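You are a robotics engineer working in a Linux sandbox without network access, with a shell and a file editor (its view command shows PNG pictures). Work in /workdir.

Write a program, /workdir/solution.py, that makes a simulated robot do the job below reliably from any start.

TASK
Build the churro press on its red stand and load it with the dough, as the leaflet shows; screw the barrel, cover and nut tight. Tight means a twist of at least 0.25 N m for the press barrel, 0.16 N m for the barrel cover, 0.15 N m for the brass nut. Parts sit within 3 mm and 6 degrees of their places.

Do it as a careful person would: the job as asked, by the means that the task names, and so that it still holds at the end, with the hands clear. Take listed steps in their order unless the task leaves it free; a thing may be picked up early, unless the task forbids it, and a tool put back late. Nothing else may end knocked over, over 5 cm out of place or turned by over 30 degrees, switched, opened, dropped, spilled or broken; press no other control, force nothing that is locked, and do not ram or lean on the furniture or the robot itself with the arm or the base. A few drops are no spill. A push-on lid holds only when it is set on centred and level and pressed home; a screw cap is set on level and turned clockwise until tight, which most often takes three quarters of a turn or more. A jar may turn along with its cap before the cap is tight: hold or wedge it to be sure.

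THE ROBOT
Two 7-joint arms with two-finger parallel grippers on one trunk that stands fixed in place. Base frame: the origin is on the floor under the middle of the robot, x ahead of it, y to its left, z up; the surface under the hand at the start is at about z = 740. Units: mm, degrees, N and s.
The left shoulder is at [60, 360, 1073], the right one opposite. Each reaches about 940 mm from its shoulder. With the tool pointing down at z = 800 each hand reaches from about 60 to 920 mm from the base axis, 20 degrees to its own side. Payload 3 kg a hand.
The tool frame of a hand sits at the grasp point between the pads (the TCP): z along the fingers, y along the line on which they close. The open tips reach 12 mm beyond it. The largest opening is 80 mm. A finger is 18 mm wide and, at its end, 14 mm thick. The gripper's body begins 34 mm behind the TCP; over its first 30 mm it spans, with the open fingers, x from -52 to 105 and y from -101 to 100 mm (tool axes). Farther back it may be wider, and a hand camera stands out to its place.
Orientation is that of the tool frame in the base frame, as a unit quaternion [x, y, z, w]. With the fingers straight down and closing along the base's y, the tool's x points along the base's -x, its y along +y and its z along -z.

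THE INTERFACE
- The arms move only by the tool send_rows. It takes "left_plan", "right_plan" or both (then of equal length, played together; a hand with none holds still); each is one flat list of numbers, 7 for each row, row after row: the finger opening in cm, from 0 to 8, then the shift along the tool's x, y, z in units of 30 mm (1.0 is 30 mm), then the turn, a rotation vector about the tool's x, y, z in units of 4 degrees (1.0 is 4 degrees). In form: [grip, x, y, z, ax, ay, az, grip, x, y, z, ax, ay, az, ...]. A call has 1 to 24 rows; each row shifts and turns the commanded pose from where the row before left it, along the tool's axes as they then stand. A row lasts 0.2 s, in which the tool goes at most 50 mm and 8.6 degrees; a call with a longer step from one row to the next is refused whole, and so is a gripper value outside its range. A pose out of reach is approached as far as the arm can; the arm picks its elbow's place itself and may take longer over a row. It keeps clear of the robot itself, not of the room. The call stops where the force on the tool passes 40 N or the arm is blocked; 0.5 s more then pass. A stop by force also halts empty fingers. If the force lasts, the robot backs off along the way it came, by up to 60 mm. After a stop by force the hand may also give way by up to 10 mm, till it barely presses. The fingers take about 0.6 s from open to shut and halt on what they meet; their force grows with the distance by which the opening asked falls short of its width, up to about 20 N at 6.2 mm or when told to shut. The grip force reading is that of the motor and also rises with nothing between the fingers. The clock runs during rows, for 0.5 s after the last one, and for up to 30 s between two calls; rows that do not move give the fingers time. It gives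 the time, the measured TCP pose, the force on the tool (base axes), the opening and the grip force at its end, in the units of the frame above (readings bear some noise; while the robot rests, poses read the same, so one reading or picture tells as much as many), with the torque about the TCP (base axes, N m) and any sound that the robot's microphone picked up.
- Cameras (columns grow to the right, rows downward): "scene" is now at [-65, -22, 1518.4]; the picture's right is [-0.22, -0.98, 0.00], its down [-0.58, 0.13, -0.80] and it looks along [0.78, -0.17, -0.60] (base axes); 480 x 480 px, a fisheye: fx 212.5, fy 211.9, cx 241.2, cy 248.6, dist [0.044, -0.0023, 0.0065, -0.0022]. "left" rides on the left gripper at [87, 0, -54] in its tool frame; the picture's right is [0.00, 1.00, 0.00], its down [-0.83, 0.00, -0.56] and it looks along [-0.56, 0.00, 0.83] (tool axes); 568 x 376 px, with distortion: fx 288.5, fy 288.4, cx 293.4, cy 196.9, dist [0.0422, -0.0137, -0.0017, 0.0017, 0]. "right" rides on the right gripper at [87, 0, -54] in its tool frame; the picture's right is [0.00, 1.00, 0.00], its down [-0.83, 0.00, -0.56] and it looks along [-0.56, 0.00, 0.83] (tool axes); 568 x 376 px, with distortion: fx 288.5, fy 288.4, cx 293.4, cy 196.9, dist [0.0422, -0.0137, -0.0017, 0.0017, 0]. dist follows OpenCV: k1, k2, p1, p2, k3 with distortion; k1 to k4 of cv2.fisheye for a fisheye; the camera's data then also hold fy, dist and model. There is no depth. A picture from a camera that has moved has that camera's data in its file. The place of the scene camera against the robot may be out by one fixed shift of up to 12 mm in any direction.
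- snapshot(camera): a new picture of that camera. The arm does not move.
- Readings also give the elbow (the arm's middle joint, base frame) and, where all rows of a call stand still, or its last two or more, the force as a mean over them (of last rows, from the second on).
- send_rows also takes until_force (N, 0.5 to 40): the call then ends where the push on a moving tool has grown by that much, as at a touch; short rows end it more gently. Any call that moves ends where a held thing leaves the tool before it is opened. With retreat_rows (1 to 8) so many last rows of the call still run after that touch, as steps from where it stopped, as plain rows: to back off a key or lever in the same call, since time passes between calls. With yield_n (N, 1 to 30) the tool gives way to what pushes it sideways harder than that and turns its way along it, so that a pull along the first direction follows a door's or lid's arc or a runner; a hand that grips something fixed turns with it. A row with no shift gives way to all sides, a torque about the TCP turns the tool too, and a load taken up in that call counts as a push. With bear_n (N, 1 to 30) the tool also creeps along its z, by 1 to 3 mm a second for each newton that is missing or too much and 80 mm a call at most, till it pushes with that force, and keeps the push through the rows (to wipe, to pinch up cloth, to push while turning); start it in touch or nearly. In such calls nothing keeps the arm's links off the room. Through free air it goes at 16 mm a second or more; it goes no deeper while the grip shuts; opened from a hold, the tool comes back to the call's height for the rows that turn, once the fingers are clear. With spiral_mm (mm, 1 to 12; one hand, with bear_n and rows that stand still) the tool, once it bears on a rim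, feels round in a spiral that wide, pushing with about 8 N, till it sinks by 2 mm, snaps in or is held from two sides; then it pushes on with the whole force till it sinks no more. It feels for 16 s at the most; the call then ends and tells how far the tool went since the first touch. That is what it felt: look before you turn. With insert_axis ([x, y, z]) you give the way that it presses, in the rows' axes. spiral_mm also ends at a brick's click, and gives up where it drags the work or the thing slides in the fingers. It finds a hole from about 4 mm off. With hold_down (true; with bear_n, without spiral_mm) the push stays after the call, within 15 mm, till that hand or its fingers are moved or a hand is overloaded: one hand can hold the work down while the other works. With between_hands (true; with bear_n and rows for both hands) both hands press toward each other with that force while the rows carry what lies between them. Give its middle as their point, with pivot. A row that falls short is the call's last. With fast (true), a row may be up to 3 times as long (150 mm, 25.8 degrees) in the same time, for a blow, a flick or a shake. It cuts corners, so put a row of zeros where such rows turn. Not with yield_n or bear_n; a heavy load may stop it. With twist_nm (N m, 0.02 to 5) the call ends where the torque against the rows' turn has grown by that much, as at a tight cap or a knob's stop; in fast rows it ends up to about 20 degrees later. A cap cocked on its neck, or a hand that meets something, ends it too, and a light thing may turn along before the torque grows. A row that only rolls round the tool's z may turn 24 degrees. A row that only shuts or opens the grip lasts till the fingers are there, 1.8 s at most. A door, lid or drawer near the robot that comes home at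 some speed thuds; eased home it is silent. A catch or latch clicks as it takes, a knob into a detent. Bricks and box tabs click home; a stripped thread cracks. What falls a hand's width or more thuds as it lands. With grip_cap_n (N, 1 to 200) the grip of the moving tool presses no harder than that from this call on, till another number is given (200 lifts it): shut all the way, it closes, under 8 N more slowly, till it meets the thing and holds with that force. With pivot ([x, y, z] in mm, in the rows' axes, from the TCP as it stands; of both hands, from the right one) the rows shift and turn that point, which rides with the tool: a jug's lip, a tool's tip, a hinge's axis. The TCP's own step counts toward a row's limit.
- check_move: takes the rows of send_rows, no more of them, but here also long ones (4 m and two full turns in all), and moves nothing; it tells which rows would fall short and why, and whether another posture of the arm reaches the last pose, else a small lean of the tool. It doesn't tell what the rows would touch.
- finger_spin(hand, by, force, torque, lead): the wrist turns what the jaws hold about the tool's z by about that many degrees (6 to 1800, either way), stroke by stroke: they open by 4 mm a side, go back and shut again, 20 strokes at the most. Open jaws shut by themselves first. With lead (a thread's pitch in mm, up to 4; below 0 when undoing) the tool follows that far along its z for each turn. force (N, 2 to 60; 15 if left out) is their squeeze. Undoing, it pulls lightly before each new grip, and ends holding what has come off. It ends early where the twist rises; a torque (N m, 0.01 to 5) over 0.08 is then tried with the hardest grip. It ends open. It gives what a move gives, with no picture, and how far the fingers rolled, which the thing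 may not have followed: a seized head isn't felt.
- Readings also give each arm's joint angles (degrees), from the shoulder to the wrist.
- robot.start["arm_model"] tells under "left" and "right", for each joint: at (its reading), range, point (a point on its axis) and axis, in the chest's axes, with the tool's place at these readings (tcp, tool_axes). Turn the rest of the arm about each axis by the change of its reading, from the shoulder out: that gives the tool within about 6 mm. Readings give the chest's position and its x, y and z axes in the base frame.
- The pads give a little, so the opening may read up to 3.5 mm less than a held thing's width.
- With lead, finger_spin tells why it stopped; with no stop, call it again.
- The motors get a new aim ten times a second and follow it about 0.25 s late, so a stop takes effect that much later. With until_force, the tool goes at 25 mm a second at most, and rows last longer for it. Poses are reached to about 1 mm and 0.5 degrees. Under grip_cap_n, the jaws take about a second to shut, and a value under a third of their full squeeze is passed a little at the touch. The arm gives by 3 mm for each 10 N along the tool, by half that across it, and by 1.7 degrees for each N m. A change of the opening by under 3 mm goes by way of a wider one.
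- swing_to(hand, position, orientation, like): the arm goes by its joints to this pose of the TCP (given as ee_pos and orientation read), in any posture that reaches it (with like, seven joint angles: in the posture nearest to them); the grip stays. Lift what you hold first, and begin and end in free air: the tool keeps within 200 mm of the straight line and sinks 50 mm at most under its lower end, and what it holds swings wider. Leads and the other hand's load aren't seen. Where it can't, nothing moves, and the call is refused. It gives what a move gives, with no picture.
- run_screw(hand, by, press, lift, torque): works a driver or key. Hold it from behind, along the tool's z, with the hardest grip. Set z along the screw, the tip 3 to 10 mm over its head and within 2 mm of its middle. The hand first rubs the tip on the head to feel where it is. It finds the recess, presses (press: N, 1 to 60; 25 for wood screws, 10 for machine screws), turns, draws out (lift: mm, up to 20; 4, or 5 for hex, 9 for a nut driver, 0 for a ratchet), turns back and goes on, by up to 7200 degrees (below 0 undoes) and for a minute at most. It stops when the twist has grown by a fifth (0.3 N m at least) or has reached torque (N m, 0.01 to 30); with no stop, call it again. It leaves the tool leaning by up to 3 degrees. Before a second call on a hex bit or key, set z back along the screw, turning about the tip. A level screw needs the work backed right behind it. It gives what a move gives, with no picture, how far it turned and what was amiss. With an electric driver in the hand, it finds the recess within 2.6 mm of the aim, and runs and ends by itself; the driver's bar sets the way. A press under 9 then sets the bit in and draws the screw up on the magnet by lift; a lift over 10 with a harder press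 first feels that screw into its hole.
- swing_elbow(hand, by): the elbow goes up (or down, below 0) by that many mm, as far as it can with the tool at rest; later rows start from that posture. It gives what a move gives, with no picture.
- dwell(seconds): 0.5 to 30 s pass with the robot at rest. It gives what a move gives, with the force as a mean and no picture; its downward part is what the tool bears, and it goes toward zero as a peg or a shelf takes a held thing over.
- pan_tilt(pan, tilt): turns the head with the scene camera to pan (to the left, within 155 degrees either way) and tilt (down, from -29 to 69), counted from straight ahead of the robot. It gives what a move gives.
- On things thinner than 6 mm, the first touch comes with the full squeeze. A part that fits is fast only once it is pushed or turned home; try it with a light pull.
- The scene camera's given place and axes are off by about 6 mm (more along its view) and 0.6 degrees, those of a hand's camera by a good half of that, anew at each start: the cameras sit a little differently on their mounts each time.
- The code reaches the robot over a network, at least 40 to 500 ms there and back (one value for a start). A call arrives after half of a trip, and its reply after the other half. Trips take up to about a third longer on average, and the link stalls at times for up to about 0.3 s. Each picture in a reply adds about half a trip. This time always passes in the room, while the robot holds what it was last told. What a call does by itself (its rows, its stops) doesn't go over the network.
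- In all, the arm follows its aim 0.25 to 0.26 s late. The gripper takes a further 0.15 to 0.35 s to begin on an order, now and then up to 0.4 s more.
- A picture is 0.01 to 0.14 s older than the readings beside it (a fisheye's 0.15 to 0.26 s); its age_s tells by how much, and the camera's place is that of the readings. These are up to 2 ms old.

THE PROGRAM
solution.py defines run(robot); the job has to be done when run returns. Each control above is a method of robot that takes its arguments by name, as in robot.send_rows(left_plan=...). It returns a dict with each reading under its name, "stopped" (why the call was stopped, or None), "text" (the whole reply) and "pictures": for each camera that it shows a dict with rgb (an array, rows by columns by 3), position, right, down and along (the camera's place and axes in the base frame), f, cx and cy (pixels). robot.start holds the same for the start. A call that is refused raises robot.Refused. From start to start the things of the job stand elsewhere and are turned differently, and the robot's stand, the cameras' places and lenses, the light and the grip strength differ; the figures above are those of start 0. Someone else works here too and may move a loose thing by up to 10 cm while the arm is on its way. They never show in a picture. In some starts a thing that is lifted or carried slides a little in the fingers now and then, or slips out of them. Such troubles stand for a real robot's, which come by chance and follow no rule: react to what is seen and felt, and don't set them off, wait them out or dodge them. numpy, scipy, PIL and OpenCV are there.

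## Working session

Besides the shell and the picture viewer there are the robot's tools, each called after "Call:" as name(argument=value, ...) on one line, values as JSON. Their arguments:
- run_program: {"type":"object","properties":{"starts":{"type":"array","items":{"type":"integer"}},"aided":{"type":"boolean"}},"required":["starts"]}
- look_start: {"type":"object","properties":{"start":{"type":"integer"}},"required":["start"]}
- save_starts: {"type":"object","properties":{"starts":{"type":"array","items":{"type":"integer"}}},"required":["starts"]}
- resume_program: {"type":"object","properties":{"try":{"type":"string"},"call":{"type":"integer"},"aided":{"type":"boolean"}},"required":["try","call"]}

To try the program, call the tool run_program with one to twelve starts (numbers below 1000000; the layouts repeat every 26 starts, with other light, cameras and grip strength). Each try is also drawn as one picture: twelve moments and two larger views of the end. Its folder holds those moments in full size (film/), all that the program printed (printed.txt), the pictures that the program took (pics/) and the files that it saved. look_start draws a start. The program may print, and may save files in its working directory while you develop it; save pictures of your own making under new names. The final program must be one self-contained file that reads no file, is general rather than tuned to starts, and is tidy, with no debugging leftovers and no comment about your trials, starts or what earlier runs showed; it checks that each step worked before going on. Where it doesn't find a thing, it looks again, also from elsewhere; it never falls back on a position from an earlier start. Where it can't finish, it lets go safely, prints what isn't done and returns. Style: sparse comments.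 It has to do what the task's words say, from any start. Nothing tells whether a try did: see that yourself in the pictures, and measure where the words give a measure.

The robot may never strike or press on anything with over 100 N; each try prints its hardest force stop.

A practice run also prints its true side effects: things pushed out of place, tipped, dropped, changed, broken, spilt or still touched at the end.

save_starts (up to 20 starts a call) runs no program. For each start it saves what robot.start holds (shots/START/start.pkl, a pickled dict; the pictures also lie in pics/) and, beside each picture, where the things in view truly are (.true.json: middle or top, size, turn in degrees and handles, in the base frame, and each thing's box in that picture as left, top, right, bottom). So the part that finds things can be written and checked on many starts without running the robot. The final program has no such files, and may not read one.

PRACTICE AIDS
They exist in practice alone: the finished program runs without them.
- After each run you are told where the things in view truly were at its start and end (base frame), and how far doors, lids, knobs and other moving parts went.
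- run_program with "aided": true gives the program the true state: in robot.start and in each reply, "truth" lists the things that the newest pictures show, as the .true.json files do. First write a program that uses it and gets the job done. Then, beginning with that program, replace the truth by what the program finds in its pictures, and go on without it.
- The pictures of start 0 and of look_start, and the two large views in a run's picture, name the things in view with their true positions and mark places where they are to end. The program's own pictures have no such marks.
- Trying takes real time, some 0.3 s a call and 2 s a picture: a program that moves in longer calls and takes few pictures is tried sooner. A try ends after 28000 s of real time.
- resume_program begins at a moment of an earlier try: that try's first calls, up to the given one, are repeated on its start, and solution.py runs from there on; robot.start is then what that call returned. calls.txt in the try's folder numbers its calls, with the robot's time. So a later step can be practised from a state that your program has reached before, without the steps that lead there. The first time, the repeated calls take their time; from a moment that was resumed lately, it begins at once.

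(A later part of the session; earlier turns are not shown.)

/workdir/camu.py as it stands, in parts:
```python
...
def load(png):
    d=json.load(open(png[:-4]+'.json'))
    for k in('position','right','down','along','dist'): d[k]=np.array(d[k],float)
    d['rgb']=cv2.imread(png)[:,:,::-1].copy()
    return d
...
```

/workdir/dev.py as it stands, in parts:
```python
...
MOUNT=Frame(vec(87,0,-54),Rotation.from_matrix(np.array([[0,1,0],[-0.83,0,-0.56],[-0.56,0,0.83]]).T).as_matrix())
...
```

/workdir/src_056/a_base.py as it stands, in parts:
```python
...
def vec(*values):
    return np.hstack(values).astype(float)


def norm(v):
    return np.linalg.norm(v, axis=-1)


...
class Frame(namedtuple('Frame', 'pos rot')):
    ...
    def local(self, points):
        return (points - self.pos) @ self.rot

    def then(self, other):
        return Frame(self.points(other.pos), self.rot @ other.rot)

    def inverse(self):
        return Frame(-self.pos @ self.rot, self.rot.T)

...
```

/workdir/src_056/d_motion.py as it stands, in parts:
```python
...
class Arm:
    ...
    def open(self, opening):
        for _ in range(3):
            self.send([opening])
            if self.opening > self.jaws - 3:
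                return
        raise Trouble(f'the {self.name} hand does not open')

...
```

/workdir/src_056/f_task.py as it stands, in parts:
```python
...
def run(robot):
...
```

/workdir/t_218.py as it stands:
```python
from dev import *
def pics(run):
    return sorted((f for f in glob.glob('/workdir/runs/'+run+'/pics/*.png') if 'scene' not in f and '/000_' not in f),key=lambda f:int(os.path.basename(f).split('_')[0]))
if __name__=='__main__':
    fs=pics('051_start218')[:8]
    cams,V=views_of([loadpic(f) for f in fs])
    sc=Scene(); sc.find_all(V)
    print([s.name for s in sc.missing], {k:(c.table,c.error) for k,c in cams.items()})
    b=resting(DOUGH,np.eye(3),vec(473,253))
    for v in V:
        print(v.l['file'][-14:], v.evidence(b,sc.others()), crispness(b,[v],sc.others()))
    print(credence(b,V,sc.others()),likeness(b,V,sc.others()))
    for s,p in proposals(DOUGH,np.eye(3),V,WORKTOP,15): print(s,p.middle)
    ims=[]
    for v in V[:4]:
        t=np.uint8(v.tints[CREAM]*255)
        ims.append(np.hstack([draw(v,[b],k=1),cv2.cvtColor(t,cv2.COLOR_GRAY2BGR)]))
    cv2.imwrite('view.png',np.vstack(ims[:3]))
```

View /workdir/view.png

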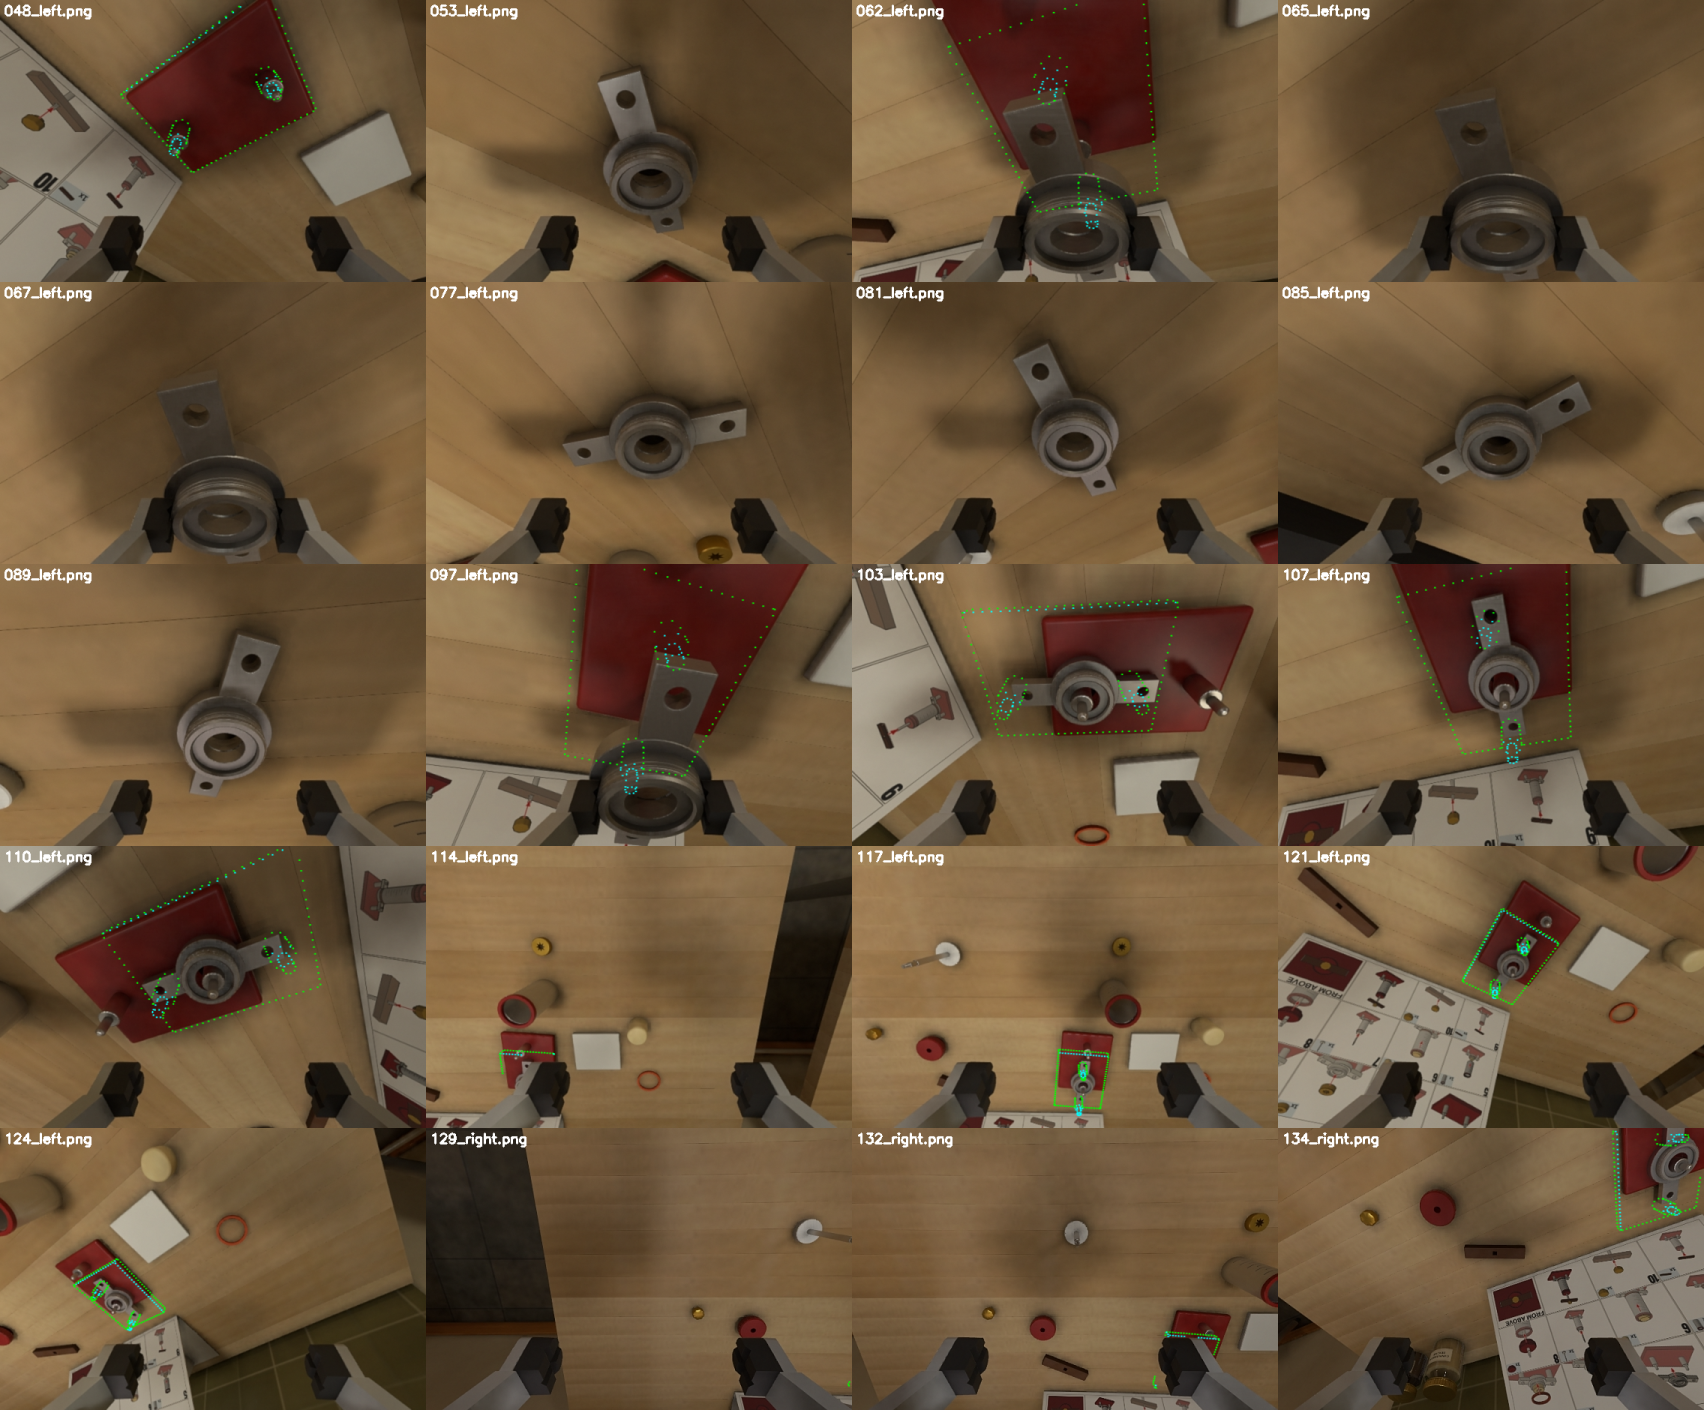

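```bash
cd /workdir && for s in 220 221 222 223 224 225 226 227 228 229 230 231; do echo "== $s"; cat runs/056_start$s/printed.txt; done; cat src/d_motion.py
```

```text
== 220
press barrel: tight at 0.49 N m
dough: the dough is not where it was
barrel cover: tight at 0.47 N m
brass nut: tight at 0.18 N m
brass nut: tight at 0.22 N m
The press is built, loaded and screwed tight.
== 221
press barrel: tight at 0.59 N m
barrel cover: tight at 0.39 N m
brass nut: tight at 0.18 N m
brass nut: tight at 0.25 N m
The press is built, loaded and screwed tight.
== 222
press barrel: tight at 0.44 N m
barrel cover: tight at 0.43 N m
brass nut: tight at 0.18 N m
brass nut: tight at 0.21 N m
The press is built, loaded and screwed tight.
== 223
press barrel: tight at 0.50 N m
barrel cover: tight at 0.78 N m
brass nut: tight at 0.18 N m
brass nut: tight at 0.24 N m
The press is built, loaded and screwed tight.
== 224
press barrel: tight at 0.45 N m
barrel cover: tight at 0.43 N m
brass nut: tight at 0.19 N m
brass nut: tight at 0.23 N m
The press is built, loaded and screwed tight.
== 225
press barrel: tight at 0.40 N m
barrel cover: tight at 0.40 N m
brass nut: tight at 0.18 N m
brass nut: tight at 0.21 N m
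The press is built, loaded and screwed tight.
== 226
press barrel: tight at 0.51 N m
barrel cover: tight at 0.34 N m
brass nut: tight at 0.21 N m
brass nut: tight at 0.19 N m
The press is built, loaded and screwed tight.
== 227
press barrel: tight at 0.48 N m
barrel cover: tight at 0.73 N m
brass nut: tight at 0.18 N m
brass nut: tight at 0.21 N m
The press is built, loaded and screwed tight.
== 228
nozzle collar: the nozzle collar has shifted in the fingers
star nozzle: the star nozzle slipped out of the fingers
press barrel: tight at 0.51 N m
barrel cover: the barrel cover slipped out of the fingers
barrel cover: tight at 0.49 N m
brass nut: tight at 0.18 N m
brass nut: tight at 0.22 N m
The press is built, loaded and screwed tight.
== 229
press barrel: tight at 0.61 N m
plunger: the plunger slipped out of the fingers
plunger: the plunger slipped out of the fingers
plunger: the plunger has shifted in the fingers
barrel cover: tight at 0.39 N m
brass nut: tight at 0.18 N m
brass nut: tight at 0.23 N m
The press is built, loaded and screwed tight.
== 230
star nozzle: the star nozzle is not where it was
press barrel: tight at 0.49 N m
barrel cover: tight at 0.34 N m
brass nut: tight at 0.18 N m
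brass nut: tight at 0.25 N m
The press is built, loaded and screwed tight.
== 231
nozzle collar: the nozzle collar has shifted in the fingers
nozzle collar: the nozzle collar has shifted in the fingers
nozzle collar: the nozzle collar has shifted in the fingers
nozzle collar: the nozzle collar has shifted in the fingers
press barrel: tight at 0.45 N m
barrel cover: tight at 0.30 N m
brass nut: tight at 0.21 N m
brass nut: tight at 0.18 N m
The press is built, loaded and screwed tight.


# ---------------------------------------------------------------- the arms

LINK_RADIUS = 68.0


def span(load):
    """How wide a body in the tool's frame is between the pads."""
    x, y, z = load.cloud.T
    return 2 * np.abs(y[(np.abs(x) < 10) & (np.abs(z) < 12.5)]).max(initial=0)


def line(start, *goals, speed=20.0, spin=7.5):
    """Poses from the start through the goals, easing in and out of each leg."""
    poses = []
    for last, goal in zip((start, *goals), goals):
        count = max(norm(goal.pos - last.pos) / speed, np.hypot(goal.yaw - last.yaw, goal.tilt - last.tilt) / spin)
        steps = np.array([0.6, *[1] * int(np.ceil(count - 1)), 0.4, 0] if count > 1 else [1])
        poses += [last.towards(goal, t) for t in np.cumsum(steps) / steps.sum()]
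    return poses


def roll(start, goal, spin):
    """Poses that turn the tool about the vertical; one that points straight down may do so fast."""
    upright = abs(start.tilt) + abs(goal.tilt) < 0.01 and norm(goal.pos[:2] - start.pos[:2]) < 0.01
    return line(start, goal, spin=spin if upright else min(spin, 8))


class Link:
    """Passes calls to the robot and keeps its latest readings."""

    def __init__(self, robot):
        self.robot = robot
        self.now = robot.start

    def __call__(self, control, **arguments):
        try:
            reply = getattr(self.robot, control)(**arguments)
        except self.robot.Refused as refusal:
            raise Trouble(f'{control} was refused: {refusal}') from None
        if 'left_ee_pos' in reply:
            self.now = reply
        return reply


class Kinematics:
    def __init__(self, start, name):
        model = start['arm_model'][name]
        self.side = 1 if name == 'left' else -1
        self.zero, self.limits = np.array(model['at']), np.array(model['range'])
        self.points = np.array(model['point']) + start['chest position']
        self.axes = np.array(model['axis']) / norm(model['axis'])[:, None]
        self.tool = Frame(np.array(model['tcp']) + start['chest position'], np.array(model['tool_axes']).T)
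        self.shoulder = self.points[0]

    def forward(self, joints):
        """For each posture, the tool's place and axes, and a point on every joint with its axis."""
        angles = np.radians(joints - self.zero)[..., None, None]
        cross = np.cross(np.eye(3), self.axes[:, None])
        turns = np.eye(3) + np.sin(angles) * cross + (1 - np.cos(angles)) * (cross @ cross)
        for i in range(1, 7):
            turns[:, i] = turns[:, i - 1] @ turns[:, i]
        links = np.diff([*self.points, self.tool.pos], axis=0)
        chain = self.shoulder + np.cumsum(np.einsum('nkij,kj->nki', turns, links), 1)
        points = np.concatenate([np.tile(self.shoulder, (len(joints), 1, 1)), chain[:, :-1]], 1)
        return chain[:, -1], turns[:, -1] @ self.tool.rot, points, np.einsum('nkij,kj->nki', turns, self.axes)

    def heading(self, pos):
        return bearing(pos - self.shoulder)

    def solve(self, poses):
        """Joint angles near the usual posture, and whether they reach each pose."""
        pos = np.array([p.pos for p in poses])
        rot = np.array([p.frame.rot for p in poses])
        heading = np.array([self.heading(p.pos) for p in poses])
        seed = np.tile([0.0, 15, 0, 110, 0, 55, 0], (len(poses), 1))
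        seed[:, 0] = -self.side * heading * 0.7
        seed[:, 2] = -self.side * heading * 0.3
        seed[:, 6] = self.side * (np.array([p.yaw for p in poses]) - heading)
        low, high = self.limits.T + [[6], [-6]]
        low[3] = 36
        joints = np.clip(seed, low, high)
        for pull in [0.02] * 10 + [0.0] * 8:
            at, axes_at, points, axes = self.forward(joints)
            error = np.hstack([(pos - at) / 4, np.degrees(np.cross(axes_at, rot, axis=1).sum(2)) / 2])
            jac = np.concatenate([np.radians(np.cross(axes, at[:, None] - points)) / 4, axes], 2)
            step = np.linalg.solve(jac @ jac.transpose(0, 2, 1) + (pull + 0.003) * np.eye(7),
                                   jac @ error[..., None] + pull * (seed - joints)[..., None])[..., 0]
            step *= np.minimum(1, 25 / (np.abs(step).max(1, keepdims=True) + 1e-9))
            joints = np.clip(joints + step, low, high)
        same_winding = np.abs(joints[:, 6] - seed[:, 6]) < 110
        return joints, (norm(error) < 0.3) & same_winding

    def strain(self, joints, tilts):
        """How awkward each posture is, about 0 in the middle of the ranges. A tilted tool needs a bent wrist."""
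        bend = joints[:, 5] - np.interp(np.abs(tilts), (0, 25), (-33, 8))
        room = np.minimum(joints - self.limits[:, 0], self.limits[:, 1] - joints)
        room[:, 3] = np.minimum(room[:, 3] + 10, joints[:, 3] - 22)
        room[:, 5] = np.minimum(room[:, 5], bend + 5)
        cost = (np.maximum(0, 1 - room / 40) ** 2).sum(1) * 2 + (joints[:, 4] / 200) ** 2
        return np.where(bend > 8, cost, np.inf)

    def limbs(self, joints):
        """For each posture, points along the middle of the links. The forearm bulges on its inner side."""
        pos, rot, points, axes = self.forward(joints)
        chain = np.concatenate([points[:, [2, 3, 5]], (pos - 207 * rot[:, :, 2])[:, None]], 1)
        forearm = [points[:, 5:6] + self.side * (back * axes[:, 4:5] - inward * axes[:, 5:6])
                   for back, inward in ((0, 65), (55, 65), (110, 60), (165, 45), (220, 20), (280, 0))]
        return np.concatenate([chain[:, :-1] * (1 - t) + chain[:, 1:] * t for t in np.linspace(0, 1, 7)] + forearm, 1)

    def cloud(self, joints, tool, opening):
        directions = unit(np.moveaxis(np.mgrid[-1:2, -1:2, -1:2], 0, -1).reshape(-1, 3))
        links = self.limbs(joints[None])[0][:, None] + LINK_RADIUS * directions
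        return np.vstack([links.reshape(-1, 3), tool.points(Shape('hand', PALM + fingers(opening)).cloud)])


class Arm:
    def __init__(self, link, name):
        self.link, self.name = link, name
        self.kin = Kinematics(link.robot.start, name)
        self.side = self.kin.side
        self.rest = Pose(vec(450, self.side * 520, 1100), 0.0)
        self.rest_cloud = self.kin.cloud(self.kin.solve([self.rest])[0][0], self.rest.frame, 80)
        self.load = None
        self.busy = False
        self.jaws = min(self.opening, 80.0)
        self.sync()

    def read(self, key):
        return np.array(self.link.now[f'{self.name}_{key}'], float)

    @property
    def frame(self):
        return Frame(self.read('ee_pos'), Rotation.from_quat(self.read('orientation')).as_matrix())

    @property
    def pose(self):
        pos, rot = self.frame
        wound = self.kin.heading(pos) + self.side * self.read('joint angles')[6]
        yaw = wound + wrap(bearing(rot[:, 1]) - 90 - wound)
        return Pose(pos, yaw, float(np.degrees(np.arctan2(rot[2, 0], -rot[2, 2]))))

    @property
    def opening(self):
        return float(self.read('opening'))

    @property
    def held(self):
        return self.load.moved(self.frame)

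    @property
    def dropped(self):
        return self.load is not None and self.opening < max(3, span(self.load) - 14)

    @property
    def cloud(self):
        return self.kin.cloud(self.read('joint angles'), self.frame, self.opening)

    def sync(self):
        self.aim, self.aim_frame = self.pose, self.frame

    def call(self, control, **arguments):
        """Carries out a move and returns why it stopped, if it did."""
        try:
            reply = self.link(control, **arguments)
        except Trouble:
            self.sync()
            raise
        stop = reply['stopped'] or next((hint for hint in ('out of reach', 'leant on') if hint in reply['text']), None)
        if stop or 'bear_n' in arguments:
            self.sync()
        if self.dropped:
            raise Trouble(f'the {self.load.shape.name} slipped out of the fingers')
        return stop

    def send(self, steps, **options):
        """Plays one row for each step, a pose or a finger opening, and returns why it stopped, if it did."""
        for first in range(0, len(steps), 24):
            rows = []
            for step in steps[first:first + 24]:
                if isinstance(step, Pose):
                    change = self.aim_frame.inverse().then(step.frame)
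                    rows += [self.jaws / 10, *change.pos / 30, *rotvec(change.rot) / 4]
                    self.aim, self.aim_frame = step, step.frame
                else:
                    self.jaws = float(np.clip(step, 0, 80))
                    rows += [self.jaws / 10, 0, 0, 0, 0, 0, 0]
            stop = self.call('send_rows', **{f'{self.name}_plan': [float(v) for v in rows]}, **options)
            if stop:
                return stop
        return None

    def play(self, steps):
        stop = self.send(steps)
        if stop:
            raise Trouble(f'the {self.name} arm was held up: {stop}')

    def move(self, *goals, speed=20.0):
        self.play(line(self.aim, *goals, speed=speed))

    def open(self, opening):
        for _ in range(3):
            self.send([opening])
            if self.opening > self.jaws - 3:
                return
        raise Trouble(f'the {self.name} hand does not open')

    def rise(self, height):
        """Goes straight up, after a small turn if the arm cannot get there otherwise."""
        clear = self.aim.raised(5)
        tops = [clear.at(max(height, clear.pos[2]))._replace(yaw=clear.yaw + turned) for turned in (0, 8, -8, 16, -16)]
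        top = tops[np.argmax(self.kin.solve(tops)[1])]
        self.move(top.at(clear.pos[2]), top, speed=25)

    def arrive(self):
        """Takes up the aimed pose afresh in the planned posture, by swings too small to stray."""
        goal = self.aim
        wanted = self.kin.solve([goal])[0][0]
        for _ in range(5):
            joints = self.read('joint angles')
            drift = np.abs(wanted - joints).max()
            if drift < 10 and self.pose.near(goal, 1.0, 0.6):
                return
            stop = self.call('swing_to', hand=self.name, position=goal.pos.tolist(),
                             orientation=Rotation.from_matrix(goal.frame.rot).as_quat().tolist(),
                             like=(joints + (wanted - joints) * min(1, 20 / drift)).tolist())
            if stop:
                raise Trouble(f'the {self.name} arm was held up: {stop}')
            self.aim, self.aim_frame = goal, goal.frame
            if drift < 20:
                return

    def settle(self, goal):
        """Goes to a goal close by, correcting by the measured pose."""
        self.move(goal)
        if norm(self.pose.pos[:2] - goal.pos[:2]) > 1:
            self.aim = goal._replace(pos=0.7 * self.pose.pos + 0.3 * goal.pos)
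            self.aim_frame = self.aim.frame
            self.move(goal)

    def feel(self, goal, force, slowest=4.5):
        """Nears the goal slowly and tells whether it met something. One stop alone may be noise."""
        last = None
        while True:
            left = [norm(goal.pos - self.aim.pos) + 1e-6]
            while left[-1] > 0:
                left.append(max(0, left[-1] - np.clip(left[-1] / 7, slowest, 4.5 if last is None else 3)))
            if not self.send([goal.towards(self.aim, rest / left[0]) for rest in left[1:]], until_force=force):
                return False
            if last is not None and norm(self.aim.pos - last) < 1:
                return True
            last, slowest = self.aim.pos, min(slowest, 2)

    def bear_down(self, poses, force, **options):
        self.send(poses, bear_n=force, insert_axis=(-self.aim.frame.rot[2]).tolist(), **options)

    def wiggle(self):
        """Circles under a light push, for the load to slip off a rim."""
        centre = self.aim.raised(-1.2)
        offsets = [about_z(45 * turns) @ [min(3, 0.6 + turns / 7), 0, 0] for turns in range(21)]
        self.play([centre, *map(centre.shifted, offsets), centre, centre.raised(1.2)])
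```

```bash
cd /workdir && sed -n 330,600p src/c_vision.py
```

```text
def refined(body, views, others, leeway=ON_TABLE, **options):
    return body.moved(fit([body], views, others, leeway, **options))


def freely_refined(body, views, others):
    for rough in (9, 6, 4), (6, 4):
        body = refined(body, views, others, LOOSE, rough=rough)
    return body


def tempered(motion, body, view, share):
    """The body's motion, cut down to that share where it may be an error of sight. Flat views err more."""
    shift = motion.points(body.middle) - body.middle
    steep = min(1, 2 * unit(view.eye.pos - body.middle)[2] ** 2)
    if steep * norm(shift) > 2.5 or abs(motion.yaw) > 3:
        return motion
    return twist(Frame(body.middle, np.eye(3)), steep * share * vec(shift, rotvec(motion.rot)))


def settled(body, views, others):
    """The body refitted: flat on its support, unless it leans on a neighbour."""
    flat = refined(supported(body, others), views, others)
    if not overlaps(flat, others, 1.5):
        return flat
    free = freely_refined(flat, views, others)
    plausible = free.cloud[:, 2].min() > TABLE - 3 and not overlaps(free, others, 4)
    return free if plausible and agreement(free, views, others) > agreement(flat, views, others) + 0.05 else flat


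def candidates(shape, rots, views, others, area):
    """Places worth a closer look, the likeliest first, each with the views that show it."""
    found = []
    for rot in rots:
        for score, body in proposals(shape, rot, views, area, 15, known=others):
            seen = [view for view in views if view.shows(view.project(body.middle), -20)]
            sight = sum((unit(view.eye.pos - body.middle) for view in seen), 1e-3 * UP)
            levels = [body.shifted(sight / sight[2] * rise) for rise in {0, rise_under(body, others, 25)}]
            found += [(score, level, seen) for level in levels if seen and not overlaps(level, others, 10, 0.2)]
    return [entry[1:] for entry in sorted(found, key=lambda entry: -entry[0])]


def search(shape, rots, views, others, area, tries, enough=0.72):
    """How well the pictures bear out the best body of that shape, and that body."""
    best = 0.0, None
    for start, seen in candidates(shape, rots, views, others, area)[:tries * len(rots)]:
        for yaw in range(0, 360, 45) if shape.size < 40 and 45 < start.frame.lean < 135 else [0]:
            body = start.moved(twist(Frame(start.middle, np.eye(3)), vec(0, 0, 0, 0, 0, yaw)))
            body = supported(refined(body, seen, others, rough=(12, 8, 5), fine=(3, 2)), others)
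            match = credence(body, seen, others)
            if match > 0.3 and len(seen) > 1 and shape in STEPS and overlaps(body, others, 1.5):
                body = settled(body, seen, others)
                match = credence(body, seen, others)
            best = max(best, (match * (not overlaps(body, others, 8)), body), key=lambda entry: entry[0])
            if best[0] > enough:
                return best
            if match < 0.12:
                break
    return best


def rough_calibration(views):
    """A first calibration, from the standing things that stand out even while the views disagree."""
    bodies = []
    for shape in STAND, BARREL, COLLAR, COVER, HANDLE, RING, NOZZLE:
        match, body = search(shape, [np.eye(3)], views, bodies, WORKTOP, 2)
        bodies += [body] if match > 0.25 else []
    if bodies:
        calibrate(bodies, views)


def presence(body, views, others):
    """Over 1 if the pictures show a part on the press. Grey ones go by their edges, the dough by its top."""
    if body.shape in (COLLAR, PLUNGER):
        return crispness(body, views, others) / 0.42
    if body.shape is DOUGH:
        return coverage(body, views, others) / 0.16
    return likeness(body, views, others) / 0.3


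def find_leaflet(views):
    area = np.array([[700.0, -600], [1100, 600]])
    feet = proposals(LEAFLET_FOOT, np.eye(3), views, area, 1, range(-20, 21, 2))
    return [Body(LEAFLET, Frame(foot.frame.pos, foot.frame.rot @ about_y(27))) for _, foot in feet]


class Scene:
    """Where everything is believed to be. The stand and the parts mounted on it move as one."""
    BY_SIZE = [STAND, BOARD, BARREL, COLLAR, COVER, HANDLE, PLUNGER, RING, DOUGH, NOZZLE, NUT]

    def __init__(self):
        self.bodies = {}
        self.mounted = []
        self.strays = set()  # parts that may have fallen over

    def others(self, *shapes):
        return [body for shape, body in self.bodies.items() if shape not in shapes]

    @property
    def missing(self):
        return [shape for shape in self.BY_SIZE if shape not in self.bodies]

    @property
    def lost(self):
        return [shape for shape in self.missing if shape is not BOARD]

    @property
    def loose(self):
        return [part for part in STEPS if part in self.bodies and part not in self.mounted]

    @property
    def top(self):
        return max(self.bodies[shape].frame.pos[2] + shape.height for shape in [STAND, *self.mounted])

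    def on_axis(self, height):
        return vec(self.bodies[COLLAR if self.mounted else STAND].frame.pos[:2], TABLE + height)

    def seated(self, part):
        return Body(part, Frame(self.on_axis(part.seat - part.sink), self.bodies[STAND].frame.rot))

    def move(self, shapes, motion):
        for shape in shapes:
            self.bodies[shape] = self.bodies[shape].moved(motion)

    def forget(self, part):
        self.mounted = [other for other in self.mounted if other is not part]
        self.bodies.pop(part, None)
        self.strays.add(part)

    def find(self, shape, views, area=WORKTOP, least=0.55):
        carried = self.mounted if shape is STAND else []
        rots = attitudes(shape, shape in self.strays)
        match, body = search(shape, rots, views, self.others(shape, *carried), area, 6)
        if match < least:
            return False
        if carried:
            self.move(carried, body.frame.then(self.bodies[STAND].frame.inverse()))
        self.bodies[shape] = body
        return True

    def find_all(self, views):
        """Looks for what is missing. The more pictures there are to agree, the weaker a match may be."""
        if STAND not in self.bodies:
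            rough_calibration(views)
        if LEAFLET not in self.bodies:
            self.bodies.update({LEAFLET: body for body in find_leaflet(views)})
        for shape in self.missing:
            self.find(shape, views, least=0.4 if shape is BOARD else np.interp(len(views), (8, 24), (0.52, 0.38)))
        self.strays.update(self.lost)

    def calibrate(self, views):
        shapes = [shape for shape in self.bodies if shape is not LEAFLET]
        self.bodies.update(zip(shapes, calibrate([self.bodies[shape] for shape in shapes], views)))
        for part in self.loose:
            self.bodies[part] = settled(self.bodies[part], views, self.others(part))

    def find_nearby(self, shape, view):
        area = self.bodies[shape].middle[:2] + [[-170 - shape.size], [170 + shape.size]]
        return self.find(shape, [view], np.clip(area, *WORKTOP))

    def examine(self, part, views):
        """Settles from close by which way up a part lies."""
        body, others = self.bodies[part], self.others(part)
        area = body.middle[:2] + [[-50 - part.size], [50 + part.size]]
        trials = [search(part, [rot], views, others, area, 2, enough=1) for rot in attitudes(part, True)]
        self.bodies[part] = max((max(0.4, credence(body, views, others)), body), *trials, key=lambda trial: trial[0])[1]

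    def track(self, part, view):
        """Refits a loose part from close by, and tells whether it was found."""
        body, others = self.bodies[part], self.others(part)
        motions = [fit([body], [view], others, ON_TABLE, *reaches) for reaches in (((), CLOSE), ((20, 12, 7, 4), FINE))]
        scores = [agreement(body.moved(motion), [view], others) for motion in motions]
        if max(scores) > 0.8:
            self.move([part], tempered(motions[np.argmax(scores)], body, view, 0.5))
            return True
        return self.find_nearby(part, view)

    def shifted_load(self, body, view):
        """A held part as the picture shows it, if it has slid or turned between the pads."""
        others = self.others(body.shape)

        def score(trial):
            return agreement(trial, [view], others)

        usual = [refined(body.shifted(UP * rise), [view], others, HELD_FAST, rough=(), fine=(4, 2), pivot=view.tool)
                 for rise in (-1.5, 0, 1.5)]
        usual = max(score(trial) for trial in [body, *usual] if norm(trial.middle - body.middle) < 3.5)
        trials = [body.shifted(-UP * slid).moved(twist(view.tool, vec(0, 0, 0, 0, swung, 0)))
                  for slid in range(0, 25, 4) for swung in (0, -10, 10, -20, 20)]
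        best = max((refined(trial, [view], others, BETWEEN_PADS, rough=(9, 6, 4), fine=(3, 2), pivot=view.tool)
                    for trial in [body, *sorted(trials, key=score)[-4:]]), key=score)
        change, gain = best.frame.then(body.frame.inverse()), score(best) - usual
        slid = norm(best.middle - body.middle) > 5 or change.lean > 10
        turned = body.shape is COLLAR and abs(change.yaw) > 2.2
        return best if slid and gain > 0.3 or turned and gain > 0.08 else None

    def track_press(self, view):
        """Follows the press if it has shifted, and tells whether the picture agrees with where it is."""
        press = [STAND, *self.mounted]
        stand = self.bodies[STAND]
        if view.evidence(stand, self.others(STAND))[1] < 25:
            return True
        motion = fit([self.bodies[shape] for shape in press[:2]], [view], self.others(*press[:2]), ON_TABLE)
        if likeness(stand.moved(motion), [view], self.others(STAND)) < 0.3:
            return self.find_nearby(STAND, view)
        self.move(press, tempered(motion, stand, view, 0.3))
        return True

    def notice_changes(self, view, *ignored):
        """Looks for the loose parts that should show in the picture and do not."""
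        for part in self.loose:
            _, _, matches, skin = view.evidence(self.bodies[part], self.others(part))
            if part not in ignored and skin > 25 and matches < 0.2 * skin:
                self.find_nearby(part, view)

    def handle_on_press(self, views):
        """The mounted handle, turned as the pictures show it."""
        others, spot = self.others(HANDLE), self.on_axis(HANDLE.seat)
        trials = [Body(HANDLE, Frame(spot, about_z(yaw))) for yaw in range(0, 180, 6)]
        return refined(max(trials, key=lambda body: coverage(body, views, others)), views, others, SNUG)

    def enter_mounted(self, body):
        part, place = body.shape, self.seated(body.shape)
        if part.thread:
            place = place.shifted(UP * np.clip(body.middle[2] - place.middle[2], 0, part.sink))
        if part is HANDLE:
            place = Body(part, Frame(place.frame.pos, about_z(body.frame.yaw)))
        if part is COLLAR:
            place = place.shifted(vec((body.middle - place.middle)[:2] * 2 / 3, 0))
        self.bodies[part] = place
        if part not in self.mounted:
            self.mounted.append(part)

    def confirm(self, part, views):
        """Enters the part as mounted if the pictures show it in its place, and tells whether they do."""
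        place, others = self.seated(part), self.others(part)
        if part is HANDLE:
            body = self.handle_on_press(views)
        elif part in (COLLAR, DOUGH, PLUNGER):
            body = refined(place, views, others, ON_TABLE if part is COLLAR else SNUG / 2, rough=(), fine=CLOSE)
        else:
            body = refined(place, views, others, rough=(12, 8, 5))
        if part is NOZZLE:
            body = refined(body, views, others, vec(5, 5, 1.5, 8, 8, 0.01), rough=(6, 4))
        if presence(body, views, others) < 1 or norm(body.middle - place.middle) > 3.5 or body.frame.lean > 3.5:
            return False
        self.enter_mounted(body.shifted((self.bodies.get(part, body).middle - body.middle) / 2))
        return True

    def find_on_press(self, part, views):
        """Enters the part if the pictures show it on the press: as mounted if it is in its place, else as loose."""
        self.forget(part)
        if part is PLUNGER and self.confirm(part, views):
            return
        place, others = self.seated(part), self.others()
        area = place.middle[:2] + [[-40 - part.size], [40 + part.size]]
        trials = [place, place.shifted(UP * min(part.sink, 6))] + [
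            body for rot, floor in product(attitudes(part, part is DOUGH), np.linspace(TABLE + part.seat, self.top, 3))
            for _, body in proposals(part, rot, views, area, 1, floor=floor)]
        trials = [freely_refined(refined(body, views, others), views, others) for body in trials]
        sunk = [norm((body.middle - place.middle)[:2]) < 15 and body.middle[2] < place.middle[2] - 4 for body in trials]
        scores = [agreement(body, views, others) * (not low and not overlaps(body, others, 8, 1))
                  for body, low in zip(trials, sunk)]
        if max(scores) < 0.85:
            self.confirm(part, views)
            return
        body = self.bodies[part] = trials[np.argmax(scores)]
        off, slack = body.middle - place.middle, 3 * (part in (DOUGH, PLUNGER))
        down = off[2] < 2 + slack + 6 * bool(part.thread)
        if down and norm(off[:2]) < 2.5 + slack and body.frame.lean < 3.5 + 2 * slack:
            self.enter_mounted(body)
```

```bash
cd /workdir && export OMP_NUM_THREADS=1 OPENBLAS_NUM_THREADS=1 && cat > t_ver.py <<'E'
from dev import *
from t_218 import pics
def row(run,x,y):
    """nozzle, ring, dough and nut as the hand saw them on the press"""
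    best={}
    L=[]
    for f in pics(run):
        p=json.load(open(f[:-4]+'.json'))
        eye=Frame(np.array(p['position']),Rotation.from_matrix(np.array([p['right'],p['down'],p['along']]).T).as_matrix())
        t=eye.then(MOUNT.inverse())
        if norm(t.pos[:2]-[x,y])<45: L.append((f,eye,t,p))
    def cr(e,z,r):
        f,eye,t,p=e; q=eye.local(vec(x,y,z)); c=q[:2]/q[2]*p['f']+[p['cx'],p['cy']]; k=80/(r*p['f']/q[2])
        im=cv2.warpAffine(cv2.imread(f),np.array([[k,0,80-c[0]*k],[0,k,80-c[1]*k]]),(160,160),flags=cv2.INTER_CUBIC)
        im=cv2.convertScaleAbs(im,alpha=1.35)
        cv2.putText(im,run[-3:]+' '+os.path.basename(f)[:3],(2,12),0,0.4,(255,255,255),1); return im
    zs=[e[2].pos[2] for e in L]
    first=next(i for i,z in enumerate(zs) if z<880)
    ib=next(i for i,z in enumerate(zs) if i>first and z>915)
    out=[cr(L[ib-1],810,42)]+[cr(e,905,45) for e in L[ib+1:ib+6]]+[cr(e,1000,70) for e in L[-2:]]
    return np.hstack(out)
a=sys.argv[2:]
cv2.imwrite('view.png',np.vstack([row(f'{sys.argv[1]}_start{s}',float(x),float(y)) for s,x,y in (t.split(',') for t in a)]))
E
python t_ver.py 056 220,610,23 221,697,44 222,620,20 223,586,-36 224,586,45 225,724,-129 226,453,-4 227,488,126 228,546,-41 229,719,33 230,485,-113 231,689,157
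```

```text
(no output)
```

View /workdir/view.png

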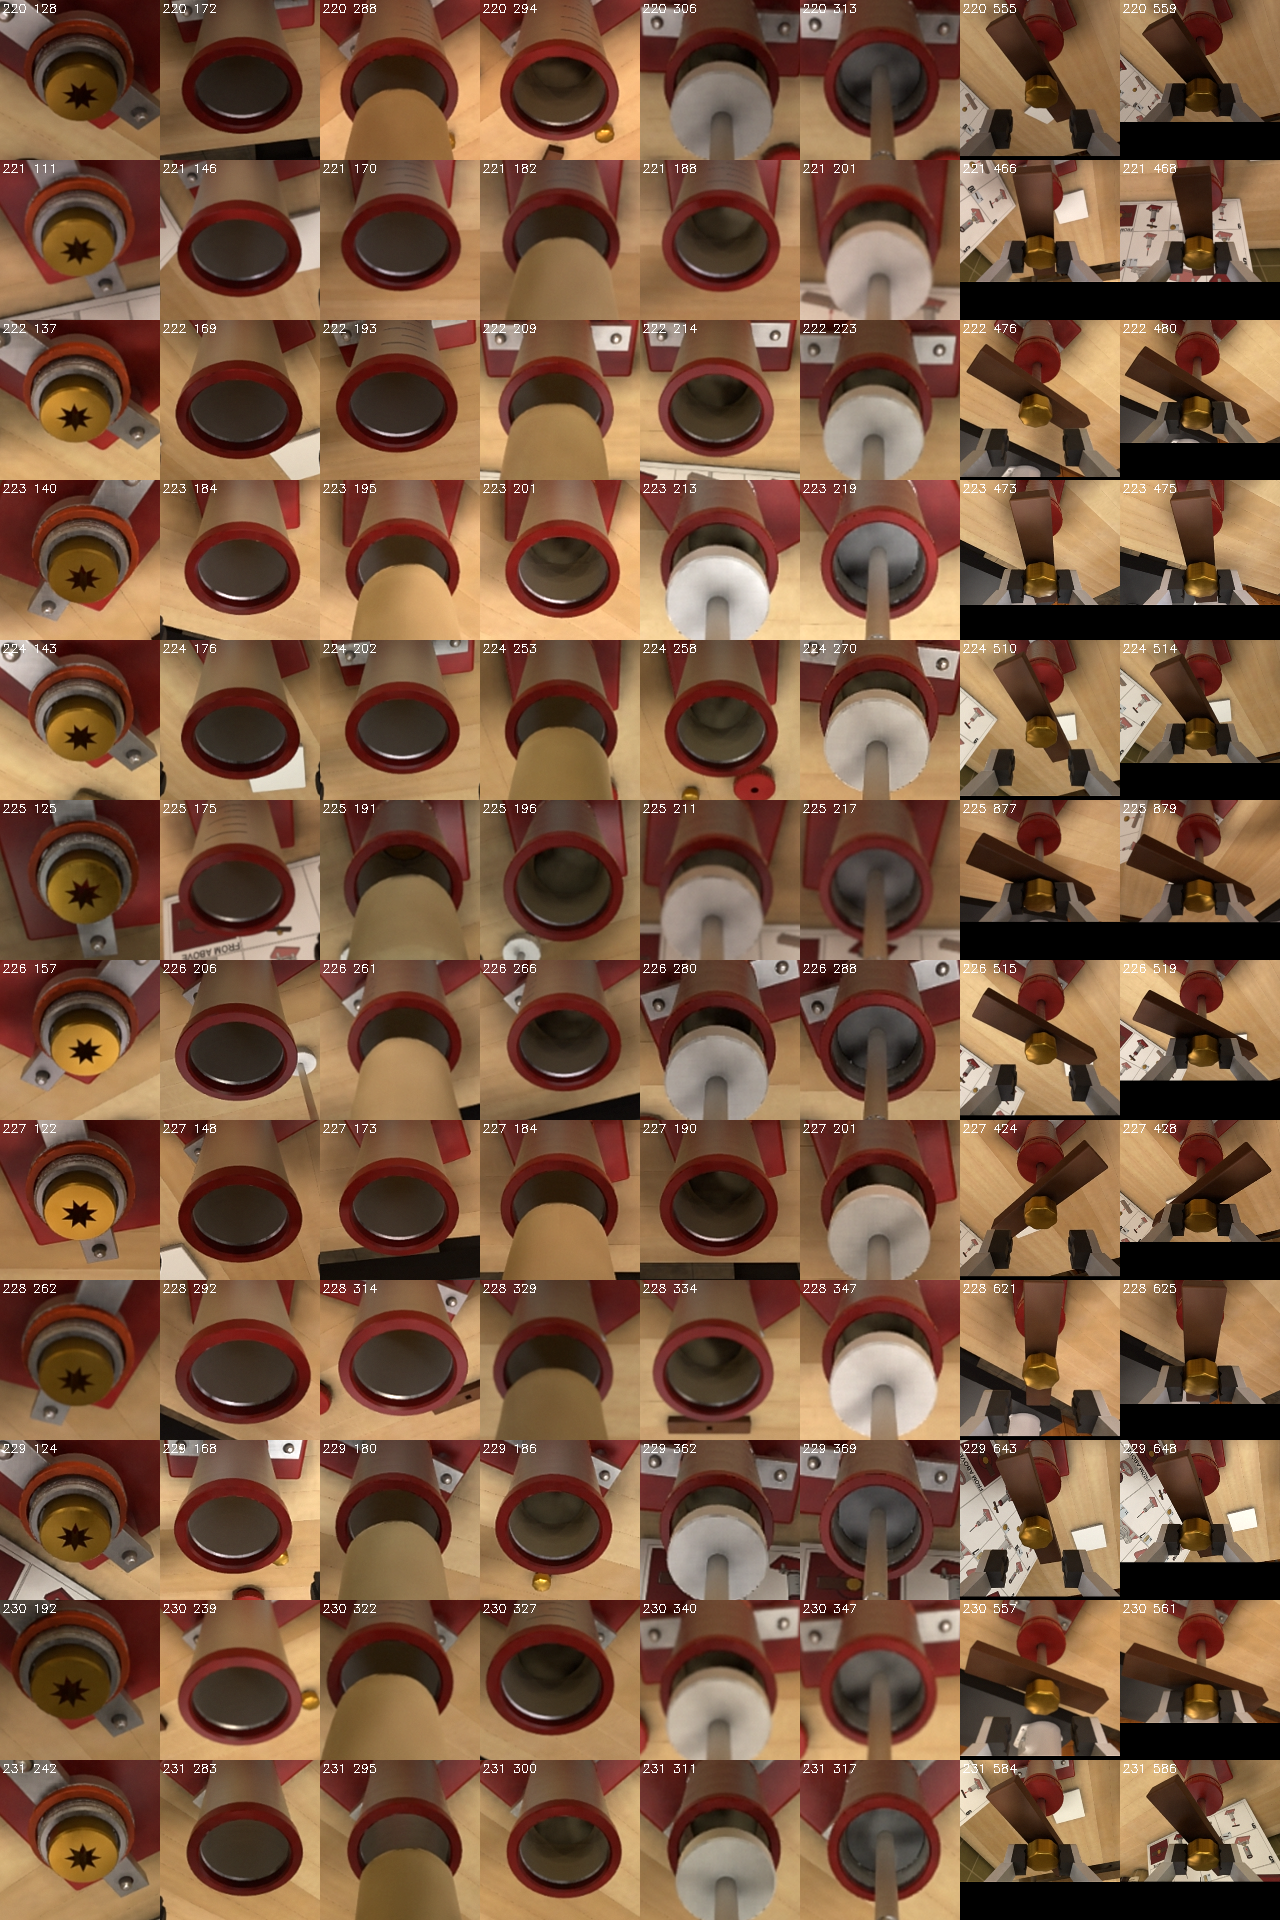

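```bash
cd /workdir && awk '{if($4=="snapshot"){print "n="$1, "t="$2, "since="$1-l; l=$1}}' runs/056_start225/calls.txt | tail -32 | tr '\n' ';'; echo; ls runs/056_start225/pics/*.png | sed 's/.*\///' | sort -n | tail -32 | tr '\n' ' '; grep -n -E "Thread|thread" src/b_shapes.py
```

```text
n=56 t=94.1 since=8;n=59 t=99.0 since=3;n=67 t=111.4 since=8;n=74 t=121.2 since=7;n=79 t=130.1 since=5;n=88 t=148.2 since=9;n=93 t=154.3 since=5;n=101 t=171.6 since=8;n=107 t=186.8 since=6;n=116 t=204.9 since=9;n=143 t=276.0 since=27;n=149 t=287.9 since=6;n=157 t=304.5 since=8;n=162 t=313.5 since=5;n=168 t=327.3 since=6;n=175 t=339.0 since=7;n=181 t=348.6 since=6;n=183 t=354.3 since=2;n=191 t=372.1 since=8;n=266 t=549.6 since=75;n=269 t=555.5 since=3;n=277 t=569.9 since=8;n=286 t=593.0 since=9;n=289 t=598.7 since=3;n=295 t=611.2 since=6;n=327 t=709.2 since=32;n=330 t=716.2 since=3;n=334 t=722.6 since=4;n=350 t=760.1 since=16;n=814 t=1217.3 since=464;n=818 t=1221.5 since=4;n=820 t=1225.5 since=2;
070_right.png 073_right.png 084_right.png 092_right.png 098_left.png 109_left.png 115_left.png 125_left.png 132_right.png 143_right.png 175_right.png 181_left.png 191_left.png 196_left.png 203_right.png 211_right.png 217_right.png 219_right.png 228_right.png 310_right.png 313_right.png 322_right.png 332_right.png 335_right.png 341_right.png 376_right.png 379_right.png 383_right.png 400_right.png 873_right.png 877_right.png 879_right.png 125:Thread = namedtuple('Thread', 'pitch twist stop speed push')
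133:    def __init__(self, name, solids, tips, seat, sink=0.0, period=0, leans=(), heel=0, thread=None):
135:        self.tips, self.seat, self.sink, self.heel, self.thread = tips, seat, sink, heel, thread
186:              tips=77, seat=70, sink=6, leans=[90], thread=Thread(2.0, 0.25, 0.33, 7.5, 2.5))
191:             tips=10, seat=175, sink=6, leans=[90, 180], thread=Thread(2.0, 0.16, 0.25, 7.5, 2.5))
196:           tips=3.5, seat=267.8, sink=5.8, leans=[90, 180], thread=Thread(1.0, 0.15, 0.17, 18, 3.5))
```

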